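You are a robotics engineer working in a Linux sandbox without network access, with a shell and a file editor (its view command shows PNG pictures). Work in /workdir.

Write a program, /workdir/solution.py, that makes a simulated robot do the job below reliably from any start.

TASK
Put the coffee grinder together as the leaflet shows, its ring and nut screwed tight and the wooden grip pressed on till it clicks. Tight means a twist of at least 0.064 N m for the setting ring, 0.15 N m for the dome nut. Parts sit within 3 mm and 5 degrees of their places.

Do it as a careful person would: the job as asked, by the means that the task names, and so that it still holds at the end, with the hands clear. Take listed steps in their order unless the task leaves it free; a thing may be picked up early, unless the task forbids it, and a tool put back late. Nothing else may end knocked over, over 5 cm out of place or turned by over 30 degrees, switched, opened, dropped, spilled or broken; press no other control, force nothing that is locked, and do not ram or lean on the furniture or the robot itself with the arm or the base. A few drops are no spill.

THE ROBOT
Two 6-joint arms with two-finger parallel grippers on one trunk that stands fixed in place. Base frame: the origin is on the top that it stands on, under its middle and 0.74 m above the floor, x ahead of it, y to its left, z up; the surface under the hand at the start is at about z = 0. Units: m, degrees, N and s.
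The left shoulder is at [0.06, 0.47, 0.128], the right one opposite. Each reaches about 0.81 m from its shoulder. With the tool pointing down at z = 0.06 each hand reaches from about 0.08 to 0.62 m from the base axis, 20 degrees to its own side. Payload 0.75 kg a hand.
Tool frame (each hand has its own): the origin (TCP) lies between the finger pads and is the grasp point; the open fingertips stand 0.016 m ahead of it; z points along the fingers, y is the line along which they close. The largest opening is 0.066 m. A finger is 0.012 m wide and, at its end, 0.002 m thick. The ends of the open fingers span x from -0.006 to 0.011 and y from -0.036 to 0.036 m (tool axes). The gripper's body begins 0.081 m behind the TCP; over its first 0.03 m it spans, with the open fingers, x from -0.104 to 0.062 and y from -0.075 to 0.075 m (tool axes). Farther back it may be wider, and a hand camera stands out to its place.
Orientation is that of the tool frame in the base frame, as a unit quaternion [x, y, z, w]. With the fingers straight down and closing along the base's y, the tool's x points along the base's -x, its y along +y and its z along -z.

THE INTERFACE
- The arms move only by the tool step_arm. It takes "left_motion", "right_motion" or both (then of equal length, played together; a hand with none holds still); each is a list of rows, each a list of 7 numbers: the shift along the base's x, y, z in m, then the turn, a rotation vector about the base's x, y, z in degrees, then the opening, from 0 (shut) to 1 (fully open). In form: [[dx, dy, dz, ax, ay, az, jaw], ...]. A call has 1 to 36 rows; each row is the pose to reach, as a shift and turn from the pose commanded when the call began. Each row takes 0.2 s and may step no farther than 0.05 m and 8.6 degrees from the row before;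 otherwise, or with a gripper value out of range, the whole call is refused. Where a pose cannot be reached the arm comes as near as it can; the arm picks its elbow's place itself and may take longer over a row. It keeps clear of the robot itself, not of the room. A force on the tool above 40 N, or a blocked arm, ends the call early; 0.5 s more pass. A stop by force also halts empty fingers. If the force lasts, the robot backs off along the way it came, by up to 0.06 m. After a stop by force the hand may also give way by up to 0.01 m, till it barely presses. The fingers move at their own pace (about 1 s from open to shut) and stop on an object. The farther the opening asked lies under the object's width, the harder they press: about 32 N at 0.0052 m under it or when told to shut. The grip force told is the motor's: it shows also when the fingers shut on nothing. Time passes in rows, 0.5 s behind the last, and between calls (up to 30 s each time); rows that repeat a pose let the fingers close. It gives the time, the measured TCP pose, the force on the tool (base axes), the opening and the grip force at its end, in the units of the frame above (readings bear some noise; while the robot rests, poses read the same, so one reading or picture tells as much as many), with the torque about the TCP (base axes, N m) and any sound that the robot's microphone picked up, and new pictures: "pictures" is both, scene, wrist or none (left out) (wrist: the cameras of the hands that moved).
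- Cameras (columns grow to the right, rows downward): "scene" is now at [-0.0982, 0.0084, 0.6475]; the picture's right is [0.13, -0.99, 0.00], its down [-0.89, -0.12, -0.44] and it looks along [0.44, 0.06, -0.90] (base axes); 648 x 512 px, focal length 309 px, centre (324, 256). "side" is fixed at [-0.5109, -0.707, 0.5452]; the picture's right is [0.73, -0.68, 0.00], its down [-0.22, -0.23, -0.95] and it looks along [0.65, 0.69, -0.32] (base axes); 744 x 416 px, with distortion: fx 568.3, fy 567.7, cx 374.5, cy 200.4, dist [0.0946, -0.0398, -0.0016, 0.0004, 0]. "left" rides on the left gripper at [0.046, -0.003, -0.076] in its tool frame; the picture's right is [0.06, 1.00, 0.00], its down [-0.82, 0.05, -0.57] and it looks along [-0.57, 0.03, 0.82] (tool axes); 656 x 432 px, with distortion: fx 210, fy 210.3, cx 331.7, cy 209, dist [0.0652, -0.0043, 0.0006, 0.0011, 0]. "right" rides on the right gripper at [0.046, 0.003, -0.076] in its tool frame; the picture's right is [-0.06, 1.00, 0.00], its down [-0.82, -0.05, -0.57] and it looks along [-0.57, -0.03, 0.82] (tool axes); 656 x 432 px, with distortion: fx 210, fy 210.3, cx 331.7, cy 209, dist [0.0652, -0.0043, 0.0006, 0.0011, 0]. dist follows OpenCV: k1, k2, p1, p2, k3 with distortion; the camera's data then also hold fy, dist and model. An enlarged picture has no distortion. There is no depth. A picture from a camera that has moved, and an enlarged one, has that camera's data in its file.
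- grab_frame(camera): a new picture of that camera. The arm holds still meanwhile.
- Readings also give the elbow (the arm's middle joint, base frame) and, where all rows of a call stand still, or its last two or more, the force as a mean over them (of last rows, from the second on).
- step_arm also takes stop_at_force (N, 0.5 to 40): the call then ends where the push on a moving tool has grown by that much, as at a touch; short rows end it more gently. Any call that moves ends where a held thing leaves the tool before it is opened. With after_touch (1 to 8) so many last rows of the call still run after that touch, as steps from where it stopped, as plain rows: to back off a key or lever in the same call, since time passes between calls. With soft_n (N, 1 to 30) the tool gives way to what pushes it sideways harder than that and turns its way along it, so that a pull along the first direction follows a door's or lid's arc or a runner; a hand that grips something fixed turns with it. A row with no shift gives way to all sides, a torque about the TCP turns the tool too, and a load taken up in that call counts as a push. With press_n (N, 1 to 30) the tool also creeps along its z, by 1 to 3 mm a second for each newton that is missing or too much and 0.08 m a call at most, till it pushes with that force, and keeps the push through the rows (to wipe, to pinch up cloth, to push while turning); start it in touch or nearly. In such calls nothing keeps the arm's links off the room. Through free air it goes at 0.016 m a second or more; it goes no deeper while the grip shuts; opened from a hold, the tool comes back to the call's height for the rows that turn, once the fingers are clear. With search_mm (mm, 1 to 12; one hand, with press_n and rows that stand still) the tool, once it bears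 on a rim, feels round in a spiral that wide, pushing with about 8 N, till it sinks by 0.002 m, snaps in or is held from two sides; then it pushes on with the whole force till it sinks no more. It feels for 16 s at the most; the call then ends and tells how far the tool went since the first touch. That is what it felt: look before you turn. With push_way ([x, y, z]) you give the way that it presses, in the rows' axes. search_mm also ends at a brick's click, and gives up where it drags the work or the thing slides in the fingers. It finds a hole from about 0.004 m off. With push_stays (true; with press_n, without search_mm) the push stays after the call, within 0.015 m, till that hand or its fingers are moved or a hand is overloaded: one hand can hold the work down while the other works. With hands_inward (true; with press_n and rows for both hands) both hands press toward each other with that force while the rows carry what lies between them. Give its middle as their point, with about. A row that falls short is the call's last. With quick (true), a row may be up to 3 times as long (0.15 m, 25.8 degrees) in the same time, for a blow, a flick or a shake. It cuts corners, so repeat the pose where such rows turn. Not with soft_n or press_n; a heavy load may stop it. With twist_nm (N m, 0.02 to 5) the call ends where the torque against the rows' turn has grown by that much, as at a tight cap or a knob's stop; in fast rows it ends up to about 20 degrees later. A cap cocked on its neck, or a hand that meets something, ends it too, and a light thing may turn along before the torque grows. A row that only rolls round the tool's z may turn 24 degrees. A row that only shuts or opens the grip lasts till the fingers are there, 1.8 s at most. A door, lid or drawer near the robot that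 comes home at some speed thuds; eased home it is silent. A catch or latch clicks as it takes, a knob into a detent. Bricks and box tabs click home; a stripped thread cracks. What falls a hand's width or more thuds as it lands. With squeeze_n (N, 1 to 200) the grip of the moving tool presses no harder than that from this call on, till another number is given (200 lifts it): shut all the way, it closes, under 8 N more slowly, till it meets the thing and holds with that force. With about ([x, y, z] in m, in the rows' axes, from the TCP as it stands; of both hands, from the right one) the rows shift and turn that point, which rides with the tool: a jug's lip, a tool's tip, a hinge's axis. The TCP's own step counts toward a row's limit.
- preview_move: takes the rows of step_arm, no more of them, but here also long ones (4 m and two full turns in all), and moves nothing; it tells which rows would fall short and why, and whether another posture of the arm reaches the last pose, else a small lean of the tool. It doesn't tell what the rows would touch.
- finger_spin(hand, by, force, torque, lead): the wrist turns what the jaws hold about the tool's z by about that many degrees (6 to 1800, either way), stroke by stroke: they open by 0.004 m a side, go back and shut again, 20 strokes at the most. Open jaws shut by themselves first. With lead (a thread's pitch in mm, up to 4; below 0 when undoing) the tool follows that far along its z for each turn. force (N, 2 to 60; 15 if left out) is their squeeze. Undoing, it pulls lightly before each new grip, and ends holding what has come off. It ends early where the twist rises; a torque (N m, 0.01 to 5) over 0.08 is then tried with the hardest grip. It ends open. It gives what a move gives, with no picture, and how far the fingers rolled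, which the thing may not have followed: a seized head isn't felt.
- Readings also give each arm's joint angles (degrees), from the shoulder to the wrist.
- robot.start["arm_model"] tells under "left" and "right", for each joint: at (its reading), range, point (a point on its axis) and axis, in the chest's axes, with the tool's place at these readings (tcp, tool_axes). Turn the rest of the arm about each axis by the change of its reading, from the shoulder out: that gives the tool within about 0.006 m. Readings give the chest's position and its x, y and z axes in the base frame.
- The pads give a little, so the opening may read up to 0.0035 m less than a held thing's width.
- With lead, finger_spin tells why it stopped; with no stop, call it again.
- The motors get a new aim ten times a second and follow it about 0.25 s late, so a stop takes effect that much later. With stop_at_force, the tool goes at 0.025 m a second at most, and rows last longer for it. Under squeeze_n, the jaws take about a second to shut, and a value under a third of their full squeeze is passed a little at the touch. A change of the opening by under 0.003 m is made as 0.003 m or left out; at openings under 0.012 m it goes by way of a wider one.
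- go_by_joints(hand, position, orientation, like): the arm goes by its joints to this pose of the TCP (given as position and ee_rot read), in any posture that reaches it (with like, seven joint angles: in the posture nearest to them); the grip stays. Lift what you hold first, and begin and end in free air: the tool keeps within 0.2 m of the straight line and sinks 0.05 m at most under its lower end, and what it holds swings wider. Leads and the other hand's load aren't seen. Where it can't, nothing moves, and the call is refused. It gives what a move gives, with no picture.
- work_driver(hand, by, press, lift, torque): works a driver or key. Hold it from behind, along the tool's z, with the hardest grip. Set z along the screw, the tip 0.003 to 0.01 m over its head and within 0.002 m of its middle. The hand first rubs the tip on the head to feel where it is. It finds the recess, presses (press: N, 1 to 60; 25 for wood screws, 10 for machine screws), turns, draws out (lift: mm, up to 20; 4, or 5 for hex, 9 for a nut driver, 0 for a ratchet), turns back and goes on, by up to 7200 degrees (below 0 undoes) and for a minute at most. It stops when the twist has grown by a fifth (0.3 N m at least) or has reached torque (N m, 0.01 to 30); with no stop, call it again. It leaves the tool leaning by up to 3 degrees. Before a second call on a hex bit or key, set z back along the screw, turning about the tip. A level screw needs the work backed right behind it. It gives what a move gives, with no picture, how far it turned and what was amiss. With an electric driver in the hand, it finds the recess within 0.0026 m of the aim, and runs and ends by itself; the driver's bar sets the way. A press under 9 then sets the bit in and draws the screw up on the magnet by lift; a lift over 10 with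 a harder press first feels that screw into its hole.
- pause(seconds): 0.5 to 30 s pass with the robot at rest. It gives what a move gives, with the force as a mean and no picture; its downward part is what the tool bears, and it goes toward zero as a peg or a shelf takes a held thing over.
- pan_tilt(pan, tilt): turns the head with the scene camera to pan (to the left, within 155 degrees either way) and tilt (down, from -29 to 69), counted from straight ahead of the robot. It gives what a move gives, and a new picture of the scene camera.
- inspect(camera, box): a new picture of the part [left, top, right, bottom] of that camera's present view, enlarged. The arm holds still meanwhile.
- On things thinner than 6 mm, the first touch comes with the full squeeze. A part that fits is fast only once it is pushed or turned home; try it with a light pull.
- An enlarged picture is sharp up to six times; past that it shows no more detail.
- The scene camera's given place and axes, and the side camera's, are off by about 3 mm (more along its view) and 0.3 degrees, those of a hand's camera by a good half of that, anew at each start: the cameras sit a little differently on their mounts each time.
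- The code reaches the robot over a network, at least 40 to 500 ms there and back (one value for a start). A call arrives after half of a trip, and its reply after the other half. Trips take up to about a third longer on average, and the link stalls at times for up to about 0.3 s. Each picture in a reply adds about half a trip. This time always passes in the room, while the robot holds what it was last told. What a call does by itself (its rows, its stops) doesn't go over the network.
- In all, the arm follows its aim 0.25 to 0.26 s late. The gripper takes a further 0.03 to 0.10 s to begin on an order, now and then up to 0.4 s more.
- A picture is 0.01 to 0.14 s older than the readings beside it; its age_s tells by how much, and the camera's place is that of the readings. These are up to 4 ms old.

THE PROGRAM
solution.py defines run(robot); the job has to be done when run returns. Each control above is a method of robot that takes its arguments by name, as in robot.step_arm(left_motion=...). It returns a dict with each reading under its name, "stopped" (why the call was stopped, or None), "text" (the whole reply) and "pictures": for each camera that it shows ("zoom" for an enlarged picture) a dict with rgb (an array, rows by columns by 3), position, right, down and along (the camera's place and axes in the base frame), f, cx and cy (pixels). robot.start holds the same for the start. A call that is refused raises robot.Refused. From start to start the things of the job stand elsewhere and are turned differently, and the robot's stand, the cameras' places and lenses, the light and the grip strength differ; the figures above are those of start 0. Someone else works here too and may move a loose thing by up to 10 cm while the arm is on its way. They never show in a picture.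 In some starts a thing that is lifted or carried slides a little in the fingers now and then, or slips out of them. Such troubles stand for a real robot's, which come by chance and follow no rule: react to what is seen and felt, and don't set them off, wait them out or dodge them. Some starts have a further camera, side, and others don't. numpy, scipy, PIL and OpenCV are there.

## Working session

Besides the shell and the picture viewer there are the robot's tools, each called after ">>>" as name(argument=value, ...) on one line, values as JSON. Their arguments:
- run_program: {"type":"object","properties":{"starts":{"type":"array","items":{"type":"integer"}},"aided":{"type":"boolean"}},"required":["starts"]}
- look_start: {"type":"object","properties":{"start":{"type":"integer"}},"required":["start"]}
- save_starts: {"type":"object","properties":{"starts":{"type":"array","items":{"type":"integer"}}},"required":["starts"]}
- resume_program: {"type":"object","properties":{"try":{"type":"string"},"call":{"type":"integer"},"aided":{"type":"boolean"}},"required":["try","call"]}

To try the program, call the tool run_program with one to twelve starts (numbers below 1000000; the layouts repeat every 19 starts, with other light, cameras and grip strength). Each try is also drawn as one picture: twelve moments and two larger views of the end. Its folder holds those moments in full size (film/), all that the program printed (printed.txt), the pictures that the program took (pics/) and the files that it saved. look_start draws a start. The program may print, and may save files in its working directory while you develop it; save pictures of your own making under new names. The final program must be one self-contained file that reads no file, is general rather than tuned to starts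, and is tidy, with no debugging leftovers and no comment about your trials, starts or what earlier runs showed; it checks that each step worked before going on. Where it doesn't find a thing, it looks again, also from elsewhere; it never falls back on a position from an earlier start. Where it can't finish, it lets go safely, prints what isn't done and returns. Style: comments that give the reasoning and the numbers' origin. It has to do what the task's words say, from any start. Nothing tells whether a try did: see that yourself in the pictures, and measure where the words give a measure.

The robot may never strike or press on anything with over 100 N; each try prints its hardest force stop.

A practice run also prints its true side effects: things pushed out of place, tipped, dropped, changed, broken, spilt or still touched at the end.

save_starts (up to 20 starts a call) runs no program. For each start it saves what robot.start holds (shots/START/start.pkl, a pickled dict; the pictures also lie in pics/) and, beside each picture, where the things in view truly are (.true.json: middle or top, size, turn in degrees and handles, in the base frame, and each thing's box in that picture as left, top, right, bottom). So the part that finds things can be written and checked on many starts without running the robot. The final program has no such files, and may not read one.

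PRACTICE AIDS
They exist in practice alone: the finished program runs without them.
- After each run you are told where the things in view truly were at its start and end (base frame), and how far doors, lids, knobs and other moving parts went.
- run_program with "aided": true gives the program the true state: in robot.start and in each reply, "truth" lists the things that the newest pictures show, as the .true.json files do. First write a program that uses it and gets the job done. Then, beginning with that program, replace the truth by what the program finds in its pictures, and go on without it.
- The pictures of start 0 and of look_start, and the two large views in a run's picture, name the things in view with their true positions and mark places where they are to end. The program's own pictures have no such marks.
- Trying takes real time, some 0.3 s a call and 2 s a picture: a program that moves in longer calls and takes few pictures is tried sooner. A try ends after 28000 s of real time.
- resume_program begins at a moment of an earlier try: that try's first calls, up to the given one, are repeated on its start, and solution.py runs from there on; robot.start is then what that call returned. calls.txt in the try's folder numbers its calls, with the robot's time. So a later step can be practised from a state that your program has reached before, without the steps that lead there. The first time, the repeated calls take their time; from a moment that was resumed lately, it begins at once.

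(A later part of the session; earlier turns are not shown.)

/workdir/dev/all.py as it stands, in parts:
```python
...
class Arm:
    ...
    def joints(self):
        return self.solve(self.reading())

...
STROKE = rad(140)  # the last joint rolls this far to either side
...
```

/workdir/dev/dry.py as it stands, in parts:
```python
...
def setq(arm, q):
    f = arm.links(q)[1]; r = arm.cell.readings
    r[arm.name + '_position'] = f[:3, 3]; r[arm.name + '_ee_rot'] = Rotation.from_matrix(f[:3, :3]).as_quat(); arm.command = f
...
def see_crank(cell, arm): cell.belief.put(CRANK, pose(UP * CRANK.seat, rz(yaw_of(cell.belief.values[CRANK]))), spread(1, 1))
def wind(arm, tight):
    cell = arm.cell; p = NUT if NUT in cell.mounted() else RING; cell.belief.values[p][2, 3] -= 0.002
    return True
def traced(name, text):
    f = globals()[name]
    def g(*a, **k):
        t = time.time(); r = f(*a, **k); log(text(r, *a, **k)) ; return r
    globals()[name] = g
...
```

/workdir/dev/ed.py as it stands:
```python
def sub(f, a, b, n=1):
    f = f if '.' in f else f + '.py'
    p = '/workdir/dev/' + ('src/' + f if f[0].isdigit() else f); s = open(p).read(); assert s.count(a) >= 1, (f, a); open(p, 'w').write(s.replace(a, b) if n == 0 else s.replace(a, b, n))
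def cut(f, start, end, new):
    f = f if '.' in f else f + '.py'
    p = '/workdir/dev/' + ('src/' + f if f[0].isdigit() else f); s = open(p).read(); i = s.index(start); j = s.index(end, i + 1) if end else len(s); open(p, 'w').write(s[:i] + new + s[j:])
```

```bash
cd /workdir/dev; python3 - <<'EOF'
from ed import *
cut('dry.py', "def wind(arm, tight):", "def traced(", '''def wind(arm, tight):
    q = arm.joints(); q[5] = arm.side * STROKE; setq(arm, q)
    return True
''')
EOF
(python3 dry.py 0 1 2 3 4 5 6 7 8 9 > /tmp/d1.txt 2>&1 &  python3 dry.py 10 11 12 13 14 15 16 17 18 > /tmp/d2.txt 2>&1; wait); cat /tmp/d1.txt /tmp/d2.txt | sed 's/body:l0.* ring:[lr][-0-9]* //' | cut -c1-300
```

```text
0 (0.35,0.11,-63) washer:l15 spacer:r45 crank:l30 nut:l0 pr0.0 grip:l15 pr0.0 SPINnut | 550s cpu 17
1 (0.33,0.19,117) washer:r30 spacer:l-30 crank:r-15 nut:l15 pr0.0 grip:r45 pr0.0 SPINnut | 603s cpu 29
2 (0.28,0.04,-51) washer:r15 spacer:l0 crank:r-15 nut:r15 pr0.1 grip:r15 pr0.1 SPINnut | 571s cpu 17
3 (0.22,0.13,-86) washer:r30 spacer:r45 crank:r-30 nut:r30 pr0.0 grip:l-15 pr0.0 SPINnut | 570s cpu 24
4 (0.37,0.14,-82) crank:l-30 ASIDE(0.12,0.16,150) spacer:l-15 ASIDE(0.14,0.08,90) washer:r15 spacer:l30 crank:l30 nut:l15 pr0.0 grip:r15 pr0.0 SPINnut | 582s cpu 46
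5 (0.32,0.03,-7) washer:r15 spacer:r15 crank:r0 nut:l0 pr0.0 grip:l30 pr0.0 SPINnut | 593s cpu 18
6 (0.27,0.02,-100) washer:r15 spacer:r15 crank:r0 nut:r15 pr0.0 grip:r15 pr0.0 SPINnut | 556s cpu 16
7 (0.26,0.13,-19) washer:l45 spacer:l0 crank:r-30/ nut:r45 pr0.0 grip:r15 pr0.0 SPINnut SPINnut | 557s cpu 15
8 (0.33,0.09,-15) washer:r30 spacer:r30 crank:l15 ASIDE(0.10,0.16,-30) crank:r30 nut:r30 pr0.0 grip:l30 pr0.0 SPINnut | 601s cpu 17
9 (0.32,0.08,-84) washer:l30 spacer:r30 crank:l15 nut:r30 pr0.1 grip:l15 pr0.1 SPINnut | 559s cpu 13
10 (0.14,0.24,68) crank:r15 ASIDE(0.14,-0.20,120) nut:r-15 ASIDE(0.14,-0.04,60) washer:l0 spacer:l0 crank:r-30 ASIDE(0.14,-0.12,-120) crank:l45 nut:r30 pr0.0 grip:r15 pr0.0 SPINnut | 610s cpu 19
11 (0.29,0.05,8) washer:r30 spacer:l15 crank:l-30 nut:r30 pr0.0 grip:r15 pr0.0 SPINnut | 549s cpu 17
12 (0.20,0.16,-178) washer:l45 spacer:l0 crank:r15 ASIDE(0.14,-0.02,-60) crank:r-30 nut:l-15 pr0.0 grip:l0 pr0.0 SPINnut | 561s cpu 18
13 (0.33,0.20,119) washer:l0 spacer:l15 crank:r30 nut:l30 pr0.1 grip:r30 pr0.1 SPINnut | 538s cpu 20
14 (0.18,0.10,118) ring:l0 ASIDE(0.36,-0.02,180) washer:l15 spacer:l15 crank:l45 nut:l0 pr0.0 grip:l0 pr0.0 SPINnut | 540s cpu 12
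15 (0.20,0.21,178) spring:l-15 ASIDE(0.14,0.02,-150) ring:r15 ASIDE(0.28,-0.04,-120) washer:l15 spacer:l-15 crank:l15/ nut:l-15 pr0.0 grip:l0 pr0.0 SPINnut | 580s cpu 27
16 (0.20,-0.01,126) washer:r0 spacer:r0 crank:r0 nut:r0 pl0.0 grip:r15 pl0.0 SPINnut | 545s cpu 13
17 (0.40,0.33,-29) burr:l-30 ASIDE(0.08,0.16,-30) hopper:l-30 ASIDE(0.12,-0.10,-150) ring:r15 ASIDE(0.42,-0.06,0) washer:r15 spacer:l0 crank:r15 nut:l0 pr0.0 grip:l-30 pr0.0 SPINnut | 679s cpu 64
18 (0.31,0.08,34) washer:r15 spacer:r30 crank:r15 nut:r30 pr0.0 grip:r30 pr0.0 SPINnut | 554s cpu 19
```

```bash
cd /workdir/dev; ls; wc -l src/*.py; cat build.py
```

```text
a1.py
a4.py
a5.py
a6.py
a7.py
all.py
an3.py
build.py
col.py
d1.txt
d2.txt
d3.py
d4.py
d5.py
d6.py
d7.py
data.py
dry.py
e1.py
e2.py
e3.py
e4.py
e5.py
e6.py
e7.py
ed.py
ffit.py
ft.py
g1.py
g2.py
g3.py
geo.py
hooks.py
kin1.py
kin2.pkl
kin2.py
kin3.py
lay.py
lg.sh
lq.sh
mos.py
nfit.py
off.py
parts0.py
sfit.py
sh.py
src
src_old_1
src_old_2
src_old_3
src_old_4
src_old_5
src_old_6
t1.py
v1.py
v2.py
vis.py
x1.py
x2.py
x3.py
x4.py
xl2.py
xl4.py
xlib.py
y1.py
y2.py
y3.py
y4.py
y5.py
y6.py
    99 src/10_geo.py
   272 src/20_vis.py
   147 src/30_parts.py
    74 src/40_belief.py
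   323 src/50_arm.py
   243 src/60_cell.py
   317 src/70_hands.py
   384 src/75_find.py
   125 src/78_room.py
   474 src/80_steps.py
    74 src/90_run.py
  2532 total
import sys,glob,base64,zlib
# build.py [experiment.py] [checkpoint.pkl]   |  build.py final
src='\n\n'.join(open(f).read().strip('\n')+'\n' for f in sorted(glob.glob('/workdir/dev/src/*.py')))
if sys.argv[1]!='final':
    src+='\n\n'+open('/workdir/dev/hooks.py').read()
    if len(sys.argv)>2: src+='\nBLOB = %r\n'%base64.b64encode(zlib.compress(open(sys.argv[2],'rb').read()))
    else: src+='\nBLOB = None\n'
    src+='\n'+open(sys.argv[1]).read()
compile(src,'solution.py','exec'); open('/workdir/solution.py','w').write(src); print(src.count('\n'),'lines')
```

```bash
cd /workdir/dev; cat src/10_geo.py src/20_vis.py src/30_parts.py
```

```text
import collections
import contextlib
import copy
import functools
import itertools

import numpy as np
import cv2
from scipy.spatial.transform import Rotation

rad, deg, norm = np.radians, np.degrees, np.linalg.norm
MM = 0.001
UP = np.array([0.0, 0.0, 1.0])


# ---------------------------------------------------------------------------------------------
# Poses, as 4 x 4 matrices
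# ---------------------------------------------------------------------------------------------

def rot(vector):
    return cv2.Rodrigues(np.asarray(vector, float))[0]


def rotvec(matrix):
    sine = np.array([matrix[2, 1] - matrix[1, 2], matrix[0, 2] - matrix[2, 0], matrix[1, 0] - matrix[0, 1]]) / 2
    if np.trace(matrix[:3, :3]) > 2.999:  # the filter asks for very many tiny turns
        return sine
    return Rotation.from_matrix(matrix[:3, :3]).as_rotvec()


def pose(position=(0, 0, 0), axes=None):
    out = np.eye(4)
    out[:3, 3] = position
    if axes is not None:
        out[:3, :3] = axes
    return out


def rx(angle):
    c, s = np.cos(angle), np.sin(angle)
    return np.array([[1, 0, 0], [0, c, -s], [0, s, c]])


def ry(angle):
    c, s = np.cos(angle), np.sin(angle)
    return np.array([[c, 0, s], [0, 1, 0], [-s, 0, c]])


def rz(angle):
    c, s = np.cos(angle), np.sin(angle)
    return np.array([[c, -s, 0], [s, c, 0], [0, 0, 1]])


def inv(frame):
    return pose(-frame[:3, :3].T @ frame[:3, 3], frame[:3, :3].T)


def apply(frame, points):
    return np.asarray(points, float) @ frame[:3, :3].T + frame[:3, 3]


def shifted(frame, shift):
    return pose(frame[:3, 3] + shift, frame[:3, :3])


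def nudged(frame, step, about=None):
    """The frame after a shift step[:3] and a turn step[3:] about a point (its origin if none is given)."""
    about = frame[:3, 3] if about is None else about
    turn = rot(step[3:])
    return pose(turn @ (frame[:3, 3] - about) + about + step[:3], turn @ frame[:3, :3])


def gap(start, end):
    """The step that takes one frame to another, in the form that nudged() takes."""
    return np.r_[end[:3, 3] - start[:3, 3], rotvec(end[:3, :3] @ start[:3, :3].T)]


def wrap(angle, period=2 * np.pi):
    return (angle + period / 2) % period - period / 2


def unit(vector):
    return np.asarray(vector, float) / (norm(vector, axis=-1, keepdims=True) + 1e-12)


def bearing(vector):
    return np.arctan2(vector[1], vector[0])


def yaw_of(frame):
    return bearing(frame[:3, 0])


def lean_of(frame):
    return np.arccos(np.clip(frame[2, 2], -1, 1))


def is_upright(frame):
    return lean_of(frame) < rad(30)
# ---------------------------------------------------------------------------------------------
# Shapes. Each solid is a stack of closed contours (mm) with equally many corners.
# ---------------------------------------------------------------------------------------------

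def circle(radius, z, n=40):
    # The corners stand a little proud, so that the polygon's mean radius is the true one.
    angle = np.arange(n) * 2 * np.pi / n
    radius = radius * (1 + (np.pi / n) ** 2 / 3)
    return np.column_stack([radius * np.cos(angle), radius * np.sin(angle), np.full(n, z)])


def lathe(profile, at=(0, 0, 0), n=40, axes=np.eye(3)):
    """A turned solid; the profile of (radius, z) runs outward, up and back in."""
    return np.array([circle(r, z, n) for r, z in profile]) @ axes.T + at


def level(outline, z):
    return np.column_stack([outline, np.full(len(outline), z)])


def slab(x0, x1, y0, y1, z0, z1, bevel=0.0):
    def outline(inset):
        return np.array([(x0 + inset, y0 + inset), (x1 - inset, y0 + inset), (x1 - inset, y1 - inset), (x0 + inset, y1 - inset)])
    middle = np.tile([(x0 + x1) / 2, (y0 + y1) / 2], (4, 1))
    sides = [(0, z0), (0, z1 - bevel), (bevel, z1)] if bevel else [(0, z0), (0, z1)]
    return np.array([level(middle, z0)] + [level(outline(i), z) for i, z in sides] + [level(middle, z1)])


def onto_square(outline, half):
    """For each corner of an outline the point of a square on the same ray from the middle."""
    return outline * half / np.abs(outline).max(axis=1, keepdims=True)


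class Shape:
    """A mesh that knows which of its edges show in a picture."""

    def __init__(self, *solids):
        corners, quads, edges, sides = [], [], [], []
        v0 = f0 = 0
        for solid in solids:
            m, n = solid.shape[:2]
            v = v0 + np.arange(m * n).reshape(m, n)
            f = f0 + np.arange((m - 1) * n).reshape(m - 1, n)
            w = np.roll(v, -1, axis=1)
            corners.append(solid.reshape(-1, 3) * MM)
            quads.append(np.stack([v[:-1], w[:-1], w[1:], v[1:]], -1).reshape(-1, 4))
            around = np.r_[f[-1:], f, f[:1]] if np.allclose(solid[0], solid[-1]) else np.r_[f[:1], f, f[-1:]]
            edges += [np.stack([v[:-1], v[1:]], -1).reshape(-1, 2), np.stack([v[:-1], w[:-1]], -1).reshape(-1, 2)]
            sides += [np.stack([f, np.roll(f, 1, axis=1)], -1).reshape(-1, 2), np.stack([around[:-2], around[1:-1]], -1).reshape(-1, 2)]
            v0, f0 = v0 + m * n, f0 + (m - 1) * n
        self.corners, quads = np.concatenate(corners), np.concatenate(quads)
        edges, sides = np.concatenate(edges), np.concatenate(sides)
        q = self.corners[quads]
        across = np.cross(q[:, 2] - q[:, 0], q[:, 3] - q[:, 1])
        self.normals = unit(across * 1e6)
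        self.offsets = np.sum(self.normals * q.mean(axis=1), axis=1)
        keep = (norm(np.diff(self.corners[edges], axis=1)[:, 0], axis=1) > 1e-6) & (norm(across, axis=1)[sides] > 1e-12).all(axis=1)
        bend = np.sum(self.normals[sides[:, 0]] * self.normals[sides[:, 1]], axis=1)
        keep &= bend < 0.9999
        self.edges, self.sides, self.sharp = edges[keep], sides[keep], bend[keep] < np.cos(rad(38))
        triangles = np.r_[quads[:, [0, 1, 2]], quads[:, [0, 2, 3]]]
        t = self.corners[triangles]
        self.triangles = triangles[norm(np.cross(t[:, 1] - t[:, 0], t[:, 2] - t[:, 0]), axis=1) > 1e-12]
        low, high = self.corners.min(axis=0), self.corners.max(axis=0)
        self.middle, self.size = (low + high) / 2, high - low
        self.reach = norm(self.corners - self.middle, axis=1).max()

    def outline(self, eye, spacing):
        """Points on the creases and silhouettes that face the eye, and the edges' directions."""
        front = (self.normals @ eye > self.offsets)[self.sides]
        rim = front[:, 0] != front[:, 1]
        use = np.flatnonzero(rim | (front[:, 0] & self.sharp))
        a, b = self.corners[self.edges[use, 0]], self.corners[self.edges[use, 1]]
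        length = norm(b - a, axis=1) * norm(np.cross(unit(b - a), unit(a - eye)), axis=1)
        end = np.cumsum(length)
        at = np.arange(spacing / 2, end[-1], spacing)
        k = np.searchsorted(end, at)
        share = 1 - (end[k] - at) / length[k]
        outward = unit(self.normals[self.sides[use[k]]].sum(axis=1))
        return a[k] + share[:, None] * (b - a)[k], unit(b - a)[k], outward

    def hides(self, eye, points):
        """Which points lie behind the shape, seen from the eye (all in the shape's frame)."""
        hidden = np.zeros(len(points), bool)
        rays, to_middle = points - eye, self.middle - eye
        near = np.flatnonzero(norm(np.cross(unit(rays), to_middle), axis=1) < self.reach)
        if not len(near):
            return hidden
        a, b, c = (self.corners - eye)[self.triangles].transpose(1, 0, 2)
        planes = np.array([np.cross(a, b), np.cross(b, c), np.cross(c, a)])
        volume = np.sum(planes[0] * c, axis=1)
        planes = (planes[:, volume < 0] / volume[volume < 0, None]).astype(np.float32)
        for chunk in np.array_split(near, 1 + len(near) // 200):
            # The ray as a mix of the corners' rays: no weight below zero means that it passes
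            # through the triangle, and a sum above one that it ends behind it.
            u, v, w = rays[chunk].astype(np.float32) @ planes.transpose(0, 2, 1)
            hidden[chunk] = ((np.minimum(np.minimum(u, v), w) >= 0) & (u + v + w > 1.0005)).any(axis=1)
        return hidden


class Picture:
    """A picture without distortion, its lens, and the camera's pose as the robot gives it."""

    def __init__(self, data):
        self.rgb = np.ascontiguousarray(data['rgb'])
        self.f = np.array([data['f'], data.get('fy', data['f'])], float)
        self.centre = np.array([data['cx'], data['cy']], float) - PIXEL_ORIGIN
        if 'dist' in data:
            lens = np.array([[self.f[0], 0, self.centre[0]], [0, self.f[1], self.centre[1]], [0, 0, 1]])
            self.rgb = cv2.undistort(self.rgb, lens, np.array(data['dist'], float))
        axes = np.column_stack([data['right'], data['down'], data['along']])
        self.pose = pose(data['position'], Rotation.from_matrix(axes).as_matrix())
        self.size = np.array(self.rgb.shape[1::-1])
        self._slopes, self._shrunk, self._maps = {}, {}, None

    def pixels(self, points):
        """Where points given in the camera's frame show."""
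        return points[..., :2] / np.maximum(points[..., 2:], 1e-4) * self.f + self.centre

    def inside(self, pixels, margin=0):
        return ((pixels >= margin) & (pixels <= self.size - 1 - margin)).all(axis=-1)

    def slopes(self, blur):
        """The colours' change per pixel along x and y. The root lifts dark edges to match bright ones."""
        if blur not in self._slopes:
            tone = cv2.GaussianBlur(np.sqrt(self.rgb.astype(np.float32) + 12), (0, 0), blur)
            self._slopes[blur] = [cv2.Scharr(tone, cv2.CV_32F, *axis) * (blur / 32) for axis in ((1, 0), (0, 1))]
        return self._slopes[blur]

    def edge_strength(self, pixels, normals, blur):
        """How sharply the colour changes across given lines at given pixels, less any change along them."""
        grid = pixels.astype(np.float32)
        gx, gy = (cv2.remap(g, grid[..., 0], grid[..., 1], cv2.INTER_LINEAR) for g in self.slopes(blur))
        nx, ny = normals[:, None, :1].astype(np.float32), normals[:, None, 1:].astype(np.float32)
        return np.maximum(norm(gx * nx + gy * ny, axis=-1) - 1.5 * norm(gy * nx - gx * ny, axis=-1), 0)

    def shrunk(self, by):
        if by not in self._shrunk:
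            small = self._shrunk[by] = copy.copy(self)
            small.size, small.f, small.centre = self.size // by, self.f / by, (self.centre + 0.5) / by - 0.5
            small.rgb = cv2.resize(self.rgb[:small.size[1] * by, :small.size[0] * by], tuple(small.size), interpolation=cv2.INTER_AREA)
            small._slopes, small._shrunk, small._maps = {}, {}, None
        return self._shrunk[by]

    def edge_maps(self):
        """For eight directions, where an edge runs that way, spread by a pixel. The mean of the
        surroundings is taken off, so that print and wood grain don't fit everything."""
        if self._maps is None:
            gx, gy = self.slopes(0.8)
            xx, xy, yy = (np.sum(a * b, axis=2) for a, b in ((gx, gx), (gx, gy), (gy, gy)))
            self._maps = []
            for angle in np.arange(8) * np.pi / 8:
                c, s = np.cos(angle), np.sin(angle)
                across = np.maximum(c * c * xx + 2 * c * s * xy + s * s * yy, 0)
                strength = np.maximum(np.sqrt(across) - 1.3 * np.sqrt(np.maximum(xx + yy - across, 0)), 0)
                clear = strength / (strength + 2 * EDGE_FLOOR)
                clear = cv2.GaussianBlur(cv2.dilate(clear, np.ones((3, 3))), (0, 0), 0.6) + clear
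                self._maps.append((clear - 0.7 * cv2.blur(clear, (15, 15))).astype(np.float32))
            self._maps = np.array(self._maps)
        return self._maps


PIXEL_ORIGIN = 0.5


class Outline:
    """The points of a shape's edges that a camera can see. All poses are in the camera's frame."""

    def __init__(self, picture, shape, frame, others=(), step=4.0, most=500):
        self.picture = picture
        eye = inv(frame)[:3, 3]
        spacing = step * norm(shape.middle - eye) / picture.f[0]
        points, along, outward = shape.outline(eye, spacing)
        seen = apply(frame, points)
        keep = np.flatnonzero(picture.inside(picture.pixels(seen), 3) & (seen[:, 2] > 0.01))
        keep = keep[::1 + len(keep) // (2 * most)]
        lifted = points + 0.12 * MM * outward
        keep = keep[~shape.hides(eye, lifted[keep])]
        self.whole = len(keep)
        for other, other_frame in others:
            back = inv(other_frame)
            keep = keep[~other.hides(back[:3, 3], apply(back @ frame, lifted[keep]))]
        self.points, self.along = points[keep], along[keep]

    def project(self, frame):
        """The points in the camera's frame, their pixels and the edges' normals in the picture."""
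        seen = apply(frame, self.points)
        pixels = self.picture.pixels(seen)
        tangent = unit(self.picture.pixels(seen + 1e-4 * self.along @ frame[:3, :3].T) - pixels)
        return seen, pixels, tangent[:, ::-1] * [-1, 1]

    def match(self, frame, radius, blur):
        """For each point the likeliest edge across it: how far off it lies, its weight, and how
        that distance changes as the point moves."""
        seen, pixels, normals = self.project(frame)
        offsets = np.linspace(-radius, radius, 2 * int(np.ceil(radius / max(0.5, blur / 2))) + 1)
        strength = self.picture.edge_strength(pixels[:, None] + offsets[:, None] * normals[:, None], normals, blur)
        before, here, after = strength[:, :-2], strength[:, 1:-1], strength[:, 2:]
        clear = here ** 2 / (here ** 2 + EDGE_FLOOR ** 2)
        merit = ((here > before) & (here >= after)) * clear * here ** 0.3 * np.exp(-2.5 * (offsets[1:-1] / radius) ** 2)
        rows, best = np.arange(len(pixels)), merit.argmax(axis=1)
        b, h, a = before[rows, best], here[rows, best], after[rows, best]
        distance = offsets[best + 1] + (offsets[1] - offsets[0]) * np.clip((a - b) / (2 * (2 * h - a - b) + 1e-9), -0.5, 0.5)
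        weight = clear[rows, best] * (merit[rows, best] > 0)
        flat = normals * self.picture.f / seen[:, 2:]
        gain = np.column_stack([flat, -np.sum(flat * seen[:, :2], axis=1) / seen[:, 2]])
        return seen, distance, weight, gain


EDGE_FLOOR = 0.12
SHAPE_ERROR = 0.2 * MM


def spread(shift, turn, axes=np.eye(3)):
    """A pose's covariance from its standard deviations (mm, degrees) along the given axes."""
    both = np.kron(np.eye(2), axes[:3, :3])
    return both @ np.diag(np.r_[np.ones(3) * shift * MM, np.ones(3) * rad(turn)] ** 2) @ both.T


def search(picture, shape, frames, radius, others=(), count=3):
    """Slides the outlines of the shape at the given poses over the picture, by up to the radius (m).
    Gives the best places as (score, pose)."""
    found = []
    for frame in frames:
        middle = apply(frame, shape.middle)
        scale = picture.f[0] / middle[2]
        small = picture.shrunk(int(max(1, min(scale * shape.reach / 22, scale * 1.5 * MM))))
        outline = Outline(small, shape, frame, others, step=1.5, most=120)
        if len(outline.points) < 12:
            continue
        _, pixels, normals = outline.project(frame)
        r = int(radius * small.f[0] / middle[2]) + 1
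        maps = np.pad(small.edge_maps(), ((0, 0), (r, r), (r, r)))
        bins = np.round(np.arctan2(normals[:, 1], normals[:, 0]) / (np.pi / 8)).astype(int) % 8
        score = np.zeros((2 * r + 1, 2 * r + 1), np.float32)
        for k, (u, v) in zip(bins, np.round(pixels).astype(int)):
            score += maps[k, v:v + 2 * r + 1, u:u + 2 * r + 1]
        rows, columns = np.nonzero(score == cv2.dilate(score, np.ones((5, 5))))
        for k in np.argsort(-score[rows, columns])[:count]:
            ray = middle / middle[2] + np.r_[(columns[k] - r, rows[k] - r) / small.f, 0]
            found.append((score[rows[k], columns[k]] / len(bins), shifted(frame, unit(ray) * norm(middle) - middle)))
    return sorted(found, key=lambda item: -item[0])[:count]


def refine(pictures, shape, frame, expected, doubt, others=(), slack=2 * MM):
    """Draws the shape's outline onto the edges in pictures taken from one place, from as far as the
    slack (m), while the expected pose pulls on it as its covariance says.
    Gives the pose, the share of the outline that lies on an edge, and what the pictures add to the
    inverse covariance."""
    prior = np.linalg.inv(doubt)
    scales = [p.f[0] / apply(frame, shape.middle)[2] for p in pictures]
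    while True:
        last = slack * max(scales) <= 2.5
        outlines = [Outline(p, shape, frame, others) for p in pictures]
        outlines = [(o, max(slack * scale, 2.5)) for o, scale in zip(outlines, scales) if len(o.points) > 8]
        if not outlines:
            return frame, 0.0, np.zeros((6, 6))
        for _ in range(3):
            told, pull, on_edge = np.zeros((6, 6)), np.zeros(6), []
            for outline, radius in outlines:
                seen, distance, weight, gain = outline.match(frame, radius, 0.8 if radius < 5 else 1.5 if radius < 12 else 3.0)
                slope = np.hstack([gain, np.cross(seen - frame[:3, 3], gain)])
                on_edge.append(weight * (np.abs(distance) < 1.5))
                # Neighbouring points err together, so a whole outline counts as some 40 readings.
                noise = (0.25 * radius) ** 2 + (SHAPE_ERROR * max(scales)) ** 2
                weight = weight / (1 + (distance / (0.3 * radius)) ** 2) / noise * min(1, 40 / len(weight))
                told += slope.T @ (weight[:, None] * slope)
                pull += slope.T @ (weight * distance)
            frame = nudged(frame, np.linalg.solve(told + prior, pull + prior @ gap(frame, expected)))
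        if last:
            return frame, np.concatenate(on_edge).mean(), told
        slack /= 2
# ---------------------------------------------------------------------------------------------
# The parts. Sizes (mm) are measured from pictures; each part's origin is the middle of its foot.
# ---------------------------------------------------------------------------------------------

def body_solids():
    notch = np.arcsin(5 / 24)
    angles = np.r_[np.linspace(notch, np.pi / 4, 5), np.linspace(np.pi / 4, 3 * np.pi / 4, 13)[1:-1],
                   np.linspace(3 * np.pi / 4, np.pi - notch, 5)]
    half = np.r_[[(31, -5), (31, 5)], 24 * np.column_stack([np.cos(angles), np.sin(angles)])]
    pocket = np.r_[half, -half]
    edge = onto_square(pocket, 56)
    top = np.array([level(onto_square(pocket, 40), 75), level(edge, 75), level(edge, 88.8), level(pocket, 88.8),
                    level(pocket, 75), level(pocket * 0, 75)])
    rounded = np.array([(rz(k * np.pi / 2) @ ((57, 57, 0) + rz(angle) @ (3, 0, 0)))[:2] for k in range(4) for angle in rad([0, 30, 60, 90])])
    plate = np.array([level(rounded * half / 60, z) for half, z in
                      ((0, 0), (57, 0), (58.5, 0.4), (59.6, 1.5), (60, 3), (60, 9), (59.6, 10.5), (58.5, 11.6), (57, 12), (0, 12))])
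    pin = [(0, 88.8), (3, 88.8), (3, 95), (1.7, 98), (0, 98)]
    return [plate, top, slab(-48, -28.1, -48, 48, 12, 47.8), slab(28.1, 48, -48, 48, 12, 47.8), slab(-29, 29, 40, 47.9, 11, 49),
            slab(-48, 48, -48, 48, 47.8, 74.5), slab(-25, 25, -48.3, -47, 53.5, 69), lathe([(12, 75), (12, 75.2), (6.2, 75.2), (6.2, 75)], n=24),
            lathe(pin, (0, 40.1, 0), 12), lathe(pin, (0, -40.1, 0), 12)]


def drawer_solids():
    def wall(side, end):
        return np.array([(-26.85 + side, -29.6 + end), (26.85 - side, -29.6 + end), (26.85 - side, 56.6 - end), (-26.85 + side, 56.6 - end)])
    outer, inner = wall(0, 0), wall(3.3, 4.2)
    box = np.array([level(outer * 0, 0.4), level(outer, 0.4), level(outer, 33.8), level(inner, 33.8), level(inner, 3.2), level(inner * 0, 3.2)])
    knob = lathe([(0, 36.2), (3.8, 36.2), (3.8, 44.2), (8.6, 47.2), (8.6, 54.5), (5.6, 56.5), (0, 56.5)], (0, 0, 21.8), 20, rx(np.pi / 2))
    return [box, slab(-29.5, 29.5, -36.2, -29.6, 0, 40.4), knob]


def burr_solids():
    return [lathe([(16.9, 0), (22, 0), (23, 1), (23, 23), (22, 24), (16.9, 24), (16.9, 0)]),
            slab(22, 29.4, -3.7, 3.7, 0.2, 8.3), slab(-29.4, -22, -3.7, 3.7, 0.2, 8.3)]


def shaft_solids():
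    return [lathe([(0, 0), (4.5, 0), (4.5, 20), (14.85, 20), (14.85, 21.5), (8.5, 42), (4.95, 42), (4.95, 114.3), (3.95, 115.3), (0, 115.3)], n=24),
            slab(-3.4, 3.4, -3.4, 3.4, 115.3, 124), lathe([(0, 124), (2.95, 124), (2.95, 133), (1.95, 134), (0, 134)], n=20)]


def hopper_solids():
    eyelet = [(3.6, 0), (8, 0), (8, 2.6), (3.6, 2.6), (3.6, 0)]
    return [lathe([(24.1, 0), (28, 0), (28, 11), (37, 21.4), (46.9, 44), (46.9, 46), (45.1, 46), (35, 21.4), (24, 11), (24.1, 10), (24.1, 0)], n=48),
            lathe([(5.4, 32), (10.8, 32), (10.8, 52), (7.1, 52), (7.1, 60), (5.4, 60), (5.4, 32)], n=28),
            slab(9, 43.4, -4.8, 4.8, 38.6, 44.8), slab(-43.4, -9, -4.8, 4.8, 38.6, 44.8),
            lathe(eyelet, (0, 40, 0), 20), lathe(eyelet, (0, -40, 0), 20), slab(-5, 5, 26, 35, 0, 2.6), slab(-5, 5, -35, -26, 0, 2.6)]


def tube(inner, outer, height):
    return lathe([(inner, 0), (outer, 0), (outer, height), (inner, height), (inner, 0)], n=32)


def crank_solids():
    hub = circle(12, 0, 32)[:, :2]
    hole = onto_square(hub, 3.9)
    return [np.array([level(hole, 0), level(hub, 0), level(hub, 8), level(hole, 8), level(hole, 0)]), slab(10, 76, -5.5, 5.5, 0.3, 7.8),
            lathe([(0, 0), (10.8, 0), (10.8, 7.9), (0, 7.9)], (85, 0, 0), 32),
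            lathe([(0, 7.9), (3.4, 7.9), (3.4, 23.3), (2.4, 24.8), (0, 24.8)], (85, 0, 0), 16)]


def board_solids():
    return [slab(-54.8, 54.8, -109.7, 109.7, 0, 8), lathe([(0, 8), (14.7, 8), (14.7, 28), (0, 28)], (25, 80, 0), 24),
            lathe([(0, 8), (4.3, 8), (4.3, 20), (0, 20)], (-30, 80, 0), 16), slab(10, 40, -7, 1, 8, 16), slab(10, 40, -84, -76, 8, 16)]


ALL_ROUND = np.arange(0, 360, 15)
Hold = collections.namedtuple('Hold', 'point width facings')


def post(radius, z0, z1, x=0, y=0):
    """Obstacles are upright blocks with rounded corners: middle, half size and the corners' radius."""
    return np.array([x, y, (z0 + z1) / 2, radius, radius, (z1 - z0) / 2, radius]) * MM


def block(x0, x1, y0, y1, z0, z1):
    return np.array([(x0 + x1) / 2, (y0 + y1) / 2, (z0 + z1) / 2, (x1 - x0) / 2, (y1 - y0) / 2, (z1 - z0) / 2, 0]) * MM


class Part:
    """A thing's look and bulk, and how it is held: the point that comes between the fingertips, its
    width there, and the ways that the hand may face (degrees from the part's x; any, if none are given).
    Its seat is the height of its foot over the body's when it has been put on. After a fall it may rest at
    one of its tilts, which follow from its shape. Foot is how it is held upside down, and edges are
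    holds off its middle, for when a hand has no room for the usual one. Shows is the least share
    of its outline that is found from near by; coils, knurls and bright metal hide much of it."""

    def __init__(self, name, solids, blocks, hold=(0, 0, 0), width=0, facings=ALL_ROUND, repeats=0, seat=0, tilts=(), foot=None, edges=(), shows=0.6):
        self.name, self.shape, self.blocks, self.shows = name, Shape(*solids), np.array(blocks), shows
        self.holds = [Hold(np.array(each[0]) * MM, each[1] * MM, rad(each[2])) for each in ((hold, width, facings), foot or (hold, width, facings), *edges)]
        (self.hold, self.width, self.facings), self.foot, *self.edges = self.holds
        self.seat = seat * MM
        self.repeats = repeats  # how often it looks the same in one turn; 0 for a round part
        self.yaws = np.linspace(0, 2 * np.pi, repeats or 24, endpoint=False)
        corners = np.unique(np.round(self.shape.corners / (4 * MM)), axis=0, return_index=True)[1]
        self.hull = self.shape.corners[corners[::1 + len(corners) // 120]]
        self.height = self.shape.size[2]
        self.tilts = rad([0, *tilts])
        self.stances = [(rx if self.shape.size[0] > self.shape.size[1] + MM else ry)(tilt) for tilt in self.tilts]

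    def width_at(self, grasp):
        return min(self.holds, key=lambda hold: norm(hold.point - apply(grasp, GRIP_POINT))).width

    def __repr__(self):
        return self.name


BODY = Part('grinder body', body_solids(), [block(-60, 60, -60, 60, 0, 12), block(-56, 56, -56, 56, 0, 89), post(3, 89, 98, y=40), post(3, 89, 98, y=-40)],
            (0, 40, 80), 32, (0, 180), repeats=1)
DRAWER = Part('grounds drawer', drawer_solids(), [block(-27, 27, -30, 57, 0, 34), block(-30, 30, -36, -30, 0, 41), block(-9, 9, -57, -36, 13, 31)],
              (0, -2, 28), 53.7, (90, -90), repeats=1, seat=12, edges=[((x, -30.8, 28.5), 10.8, (0, 180)) for x in (-15, 15)], shows=0.55)
BURR = Part('ring burr', burr_solids(), [post(23, 0, 24), block(-29.5, 29.5, -4, 4, 0, 8.5)], (0, 0, 17.5), 46,
            np.r_[-60:61:15, 120:241:15], repeats=2, seat=75, tilts=(90, 180), foot=((0, 0, 14), 46, (60, -60, 120, -120)))
SHAFT = Part('burr shaft', shaft_solids(), [post(5, 0, 134), post(15, 20, 42)], (0, 0, 100), 10, repeats=4, seat=54, tilts=(96,), shows=0.48)
SPRING = Part('spring', [tube(6.4, 7.8, 23.5)], [post(8, 0, 24)], (0, 0, 12), 16, seat=98, tilts=(90,), shows=0.44)
HOPPER = Part('copper hopper', hopper_solids(), [post(47, 0, 46), post(11, 32, 52), post(7, 52, 60)], (0, 0, 40), 21.6, (0, 180),
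              repeats=2, seat=88.8, tilts=(67, 161), foot=((0, 0, 4.5), 56, (45, -45, 135, -135)), shows=0.48)
RING = Part('setting ring', [lathe([(7.5, 0), (15.5, 0), (15.5, 10.2), (12.9, 10.2), (12.9, 13), (5.95, 13), (5.95, 10.5), (7.5, 10), (7.5, 0)], n=32)],
            [post(15.5, 0, 10), post(13, 10, 13)], (0, 0, 3.5), 31, seat=143.5, tilts=(90, 180), foot=((0, 0, 5), 31, ALL_ROUND), shows=0.53)
WASHER = Part('star washer', [tube(5.96, 11.3, 4)] + [slab(11, 14.1, -1.66, 1.66, 0, 4) @ rz(k * np.pi / 4).T for k in range(8)],
              [post(14.2, 0, 4)], (0, 0, 0.5), 27, np.arange(8) * 45 + 22.5, repeats=8, seat=152.2, shows=0.48)
SPACER = Part('spacer', [lathe([(6.3, 0), (8.95, 0), (8.95, 12.5), (8.55, 12.9), (6.3, 12.9), (5.5, 12.1), (5.5, 0.8), (6.3, 0)], n=32)],
              [post(9, 0, 13)], (0, 0, 4.5), 18, seat=156.2, tilts=(90,))
CRANK = Part('crank', crank_solids(), [post(12, 0, 8), block(0, 85, -5.5, 5.5, 0, 8), post(11, 0, 8, x=85), post(3.5, 8, 25, x=85)],
             (40, 0, 3), 11, (0, 180), repeats=1, seat=169.3, tilts=(90, -90, 116, -116))
NUT = Part('dome nut', [lathe([(0, 0), (12.75, 0), (12.75, 11.5), (10.9, 11.5), (9.6, 15.9), (5, 18), (0, 19)], n=32)],
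           [post(13, 0, 19)], (0, 0, 4), 25.5, seat=183.7, tilts=(90, 125, 155, 175), foot=((0, 0, 7), 25.5, ALL_ROUND), shows=0.53)
GRIP = Part('wooden grip', [lathe([(0, 0), (8.95, 0), (8.2, 10.8), (12.8, 15.8), (14.9, 18.9), (15.15, 27.1), (14.4, 28.8), (8, 35), (0, 36)], n=32)],
            [post(9, 0, 12), post(15.5, 12, 36)], (0, 0, 20), 30.2, seat=177.3, tilts=(73, 88, 135, 177), foot=((0, 0, 25), 30.2, ALL_ROUND))
BOARD = Part('parts board', board_solids(), [block(-55, 55, -110, 110, 0, 8), post(15, 8, 29, 25, 80), post(4.5, 8, 24, -30, 80), post(8, 8, 18, -30, 20),
                                             post(4.5, 8, 28, -30, 20), block(10, 40, -7, 1, 8, 16), block(10, 40, -84, -76, 8, 16)], repeats=1)
PARTS = [BODY, DRAWER, BURR, SHAFT, SPRING, HOPPER, RING, WASHER, SPACER, CRANK, NUT, GRIP]


def finger_section(z, opening):
    """A finger's cross section (mm, tool frame). It is a wedge, and its inner face falls back behind the tip."""
    back = 16 - z
    inner, outer = opening / MM / 2 + 0.1 * back, opening / MM / 2 + min(0.62 + 0.48 * back, 34)
    x0, x1 = -1.5 - 0.36 * back, 8.6 + 0.19 * back + 0.5 * max(back - 60, 0)
    return np.array([(x0, inner, z), (x1, inner, z), (x1, outer, z), (x0, outer, z)])


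@functools.cache
def fingers(opening, length=90):
    sections = [finger_section(16 - back, opening) for back in sorted({length, min(length, 60), 0}, reverse=True)]
    solid = np.array(sections + [np.tile(sections[-1].mean(axis=0), (4, 1))])
    return Shape(solid, (solid * [1, -1, 1])[:, ::-1])
```

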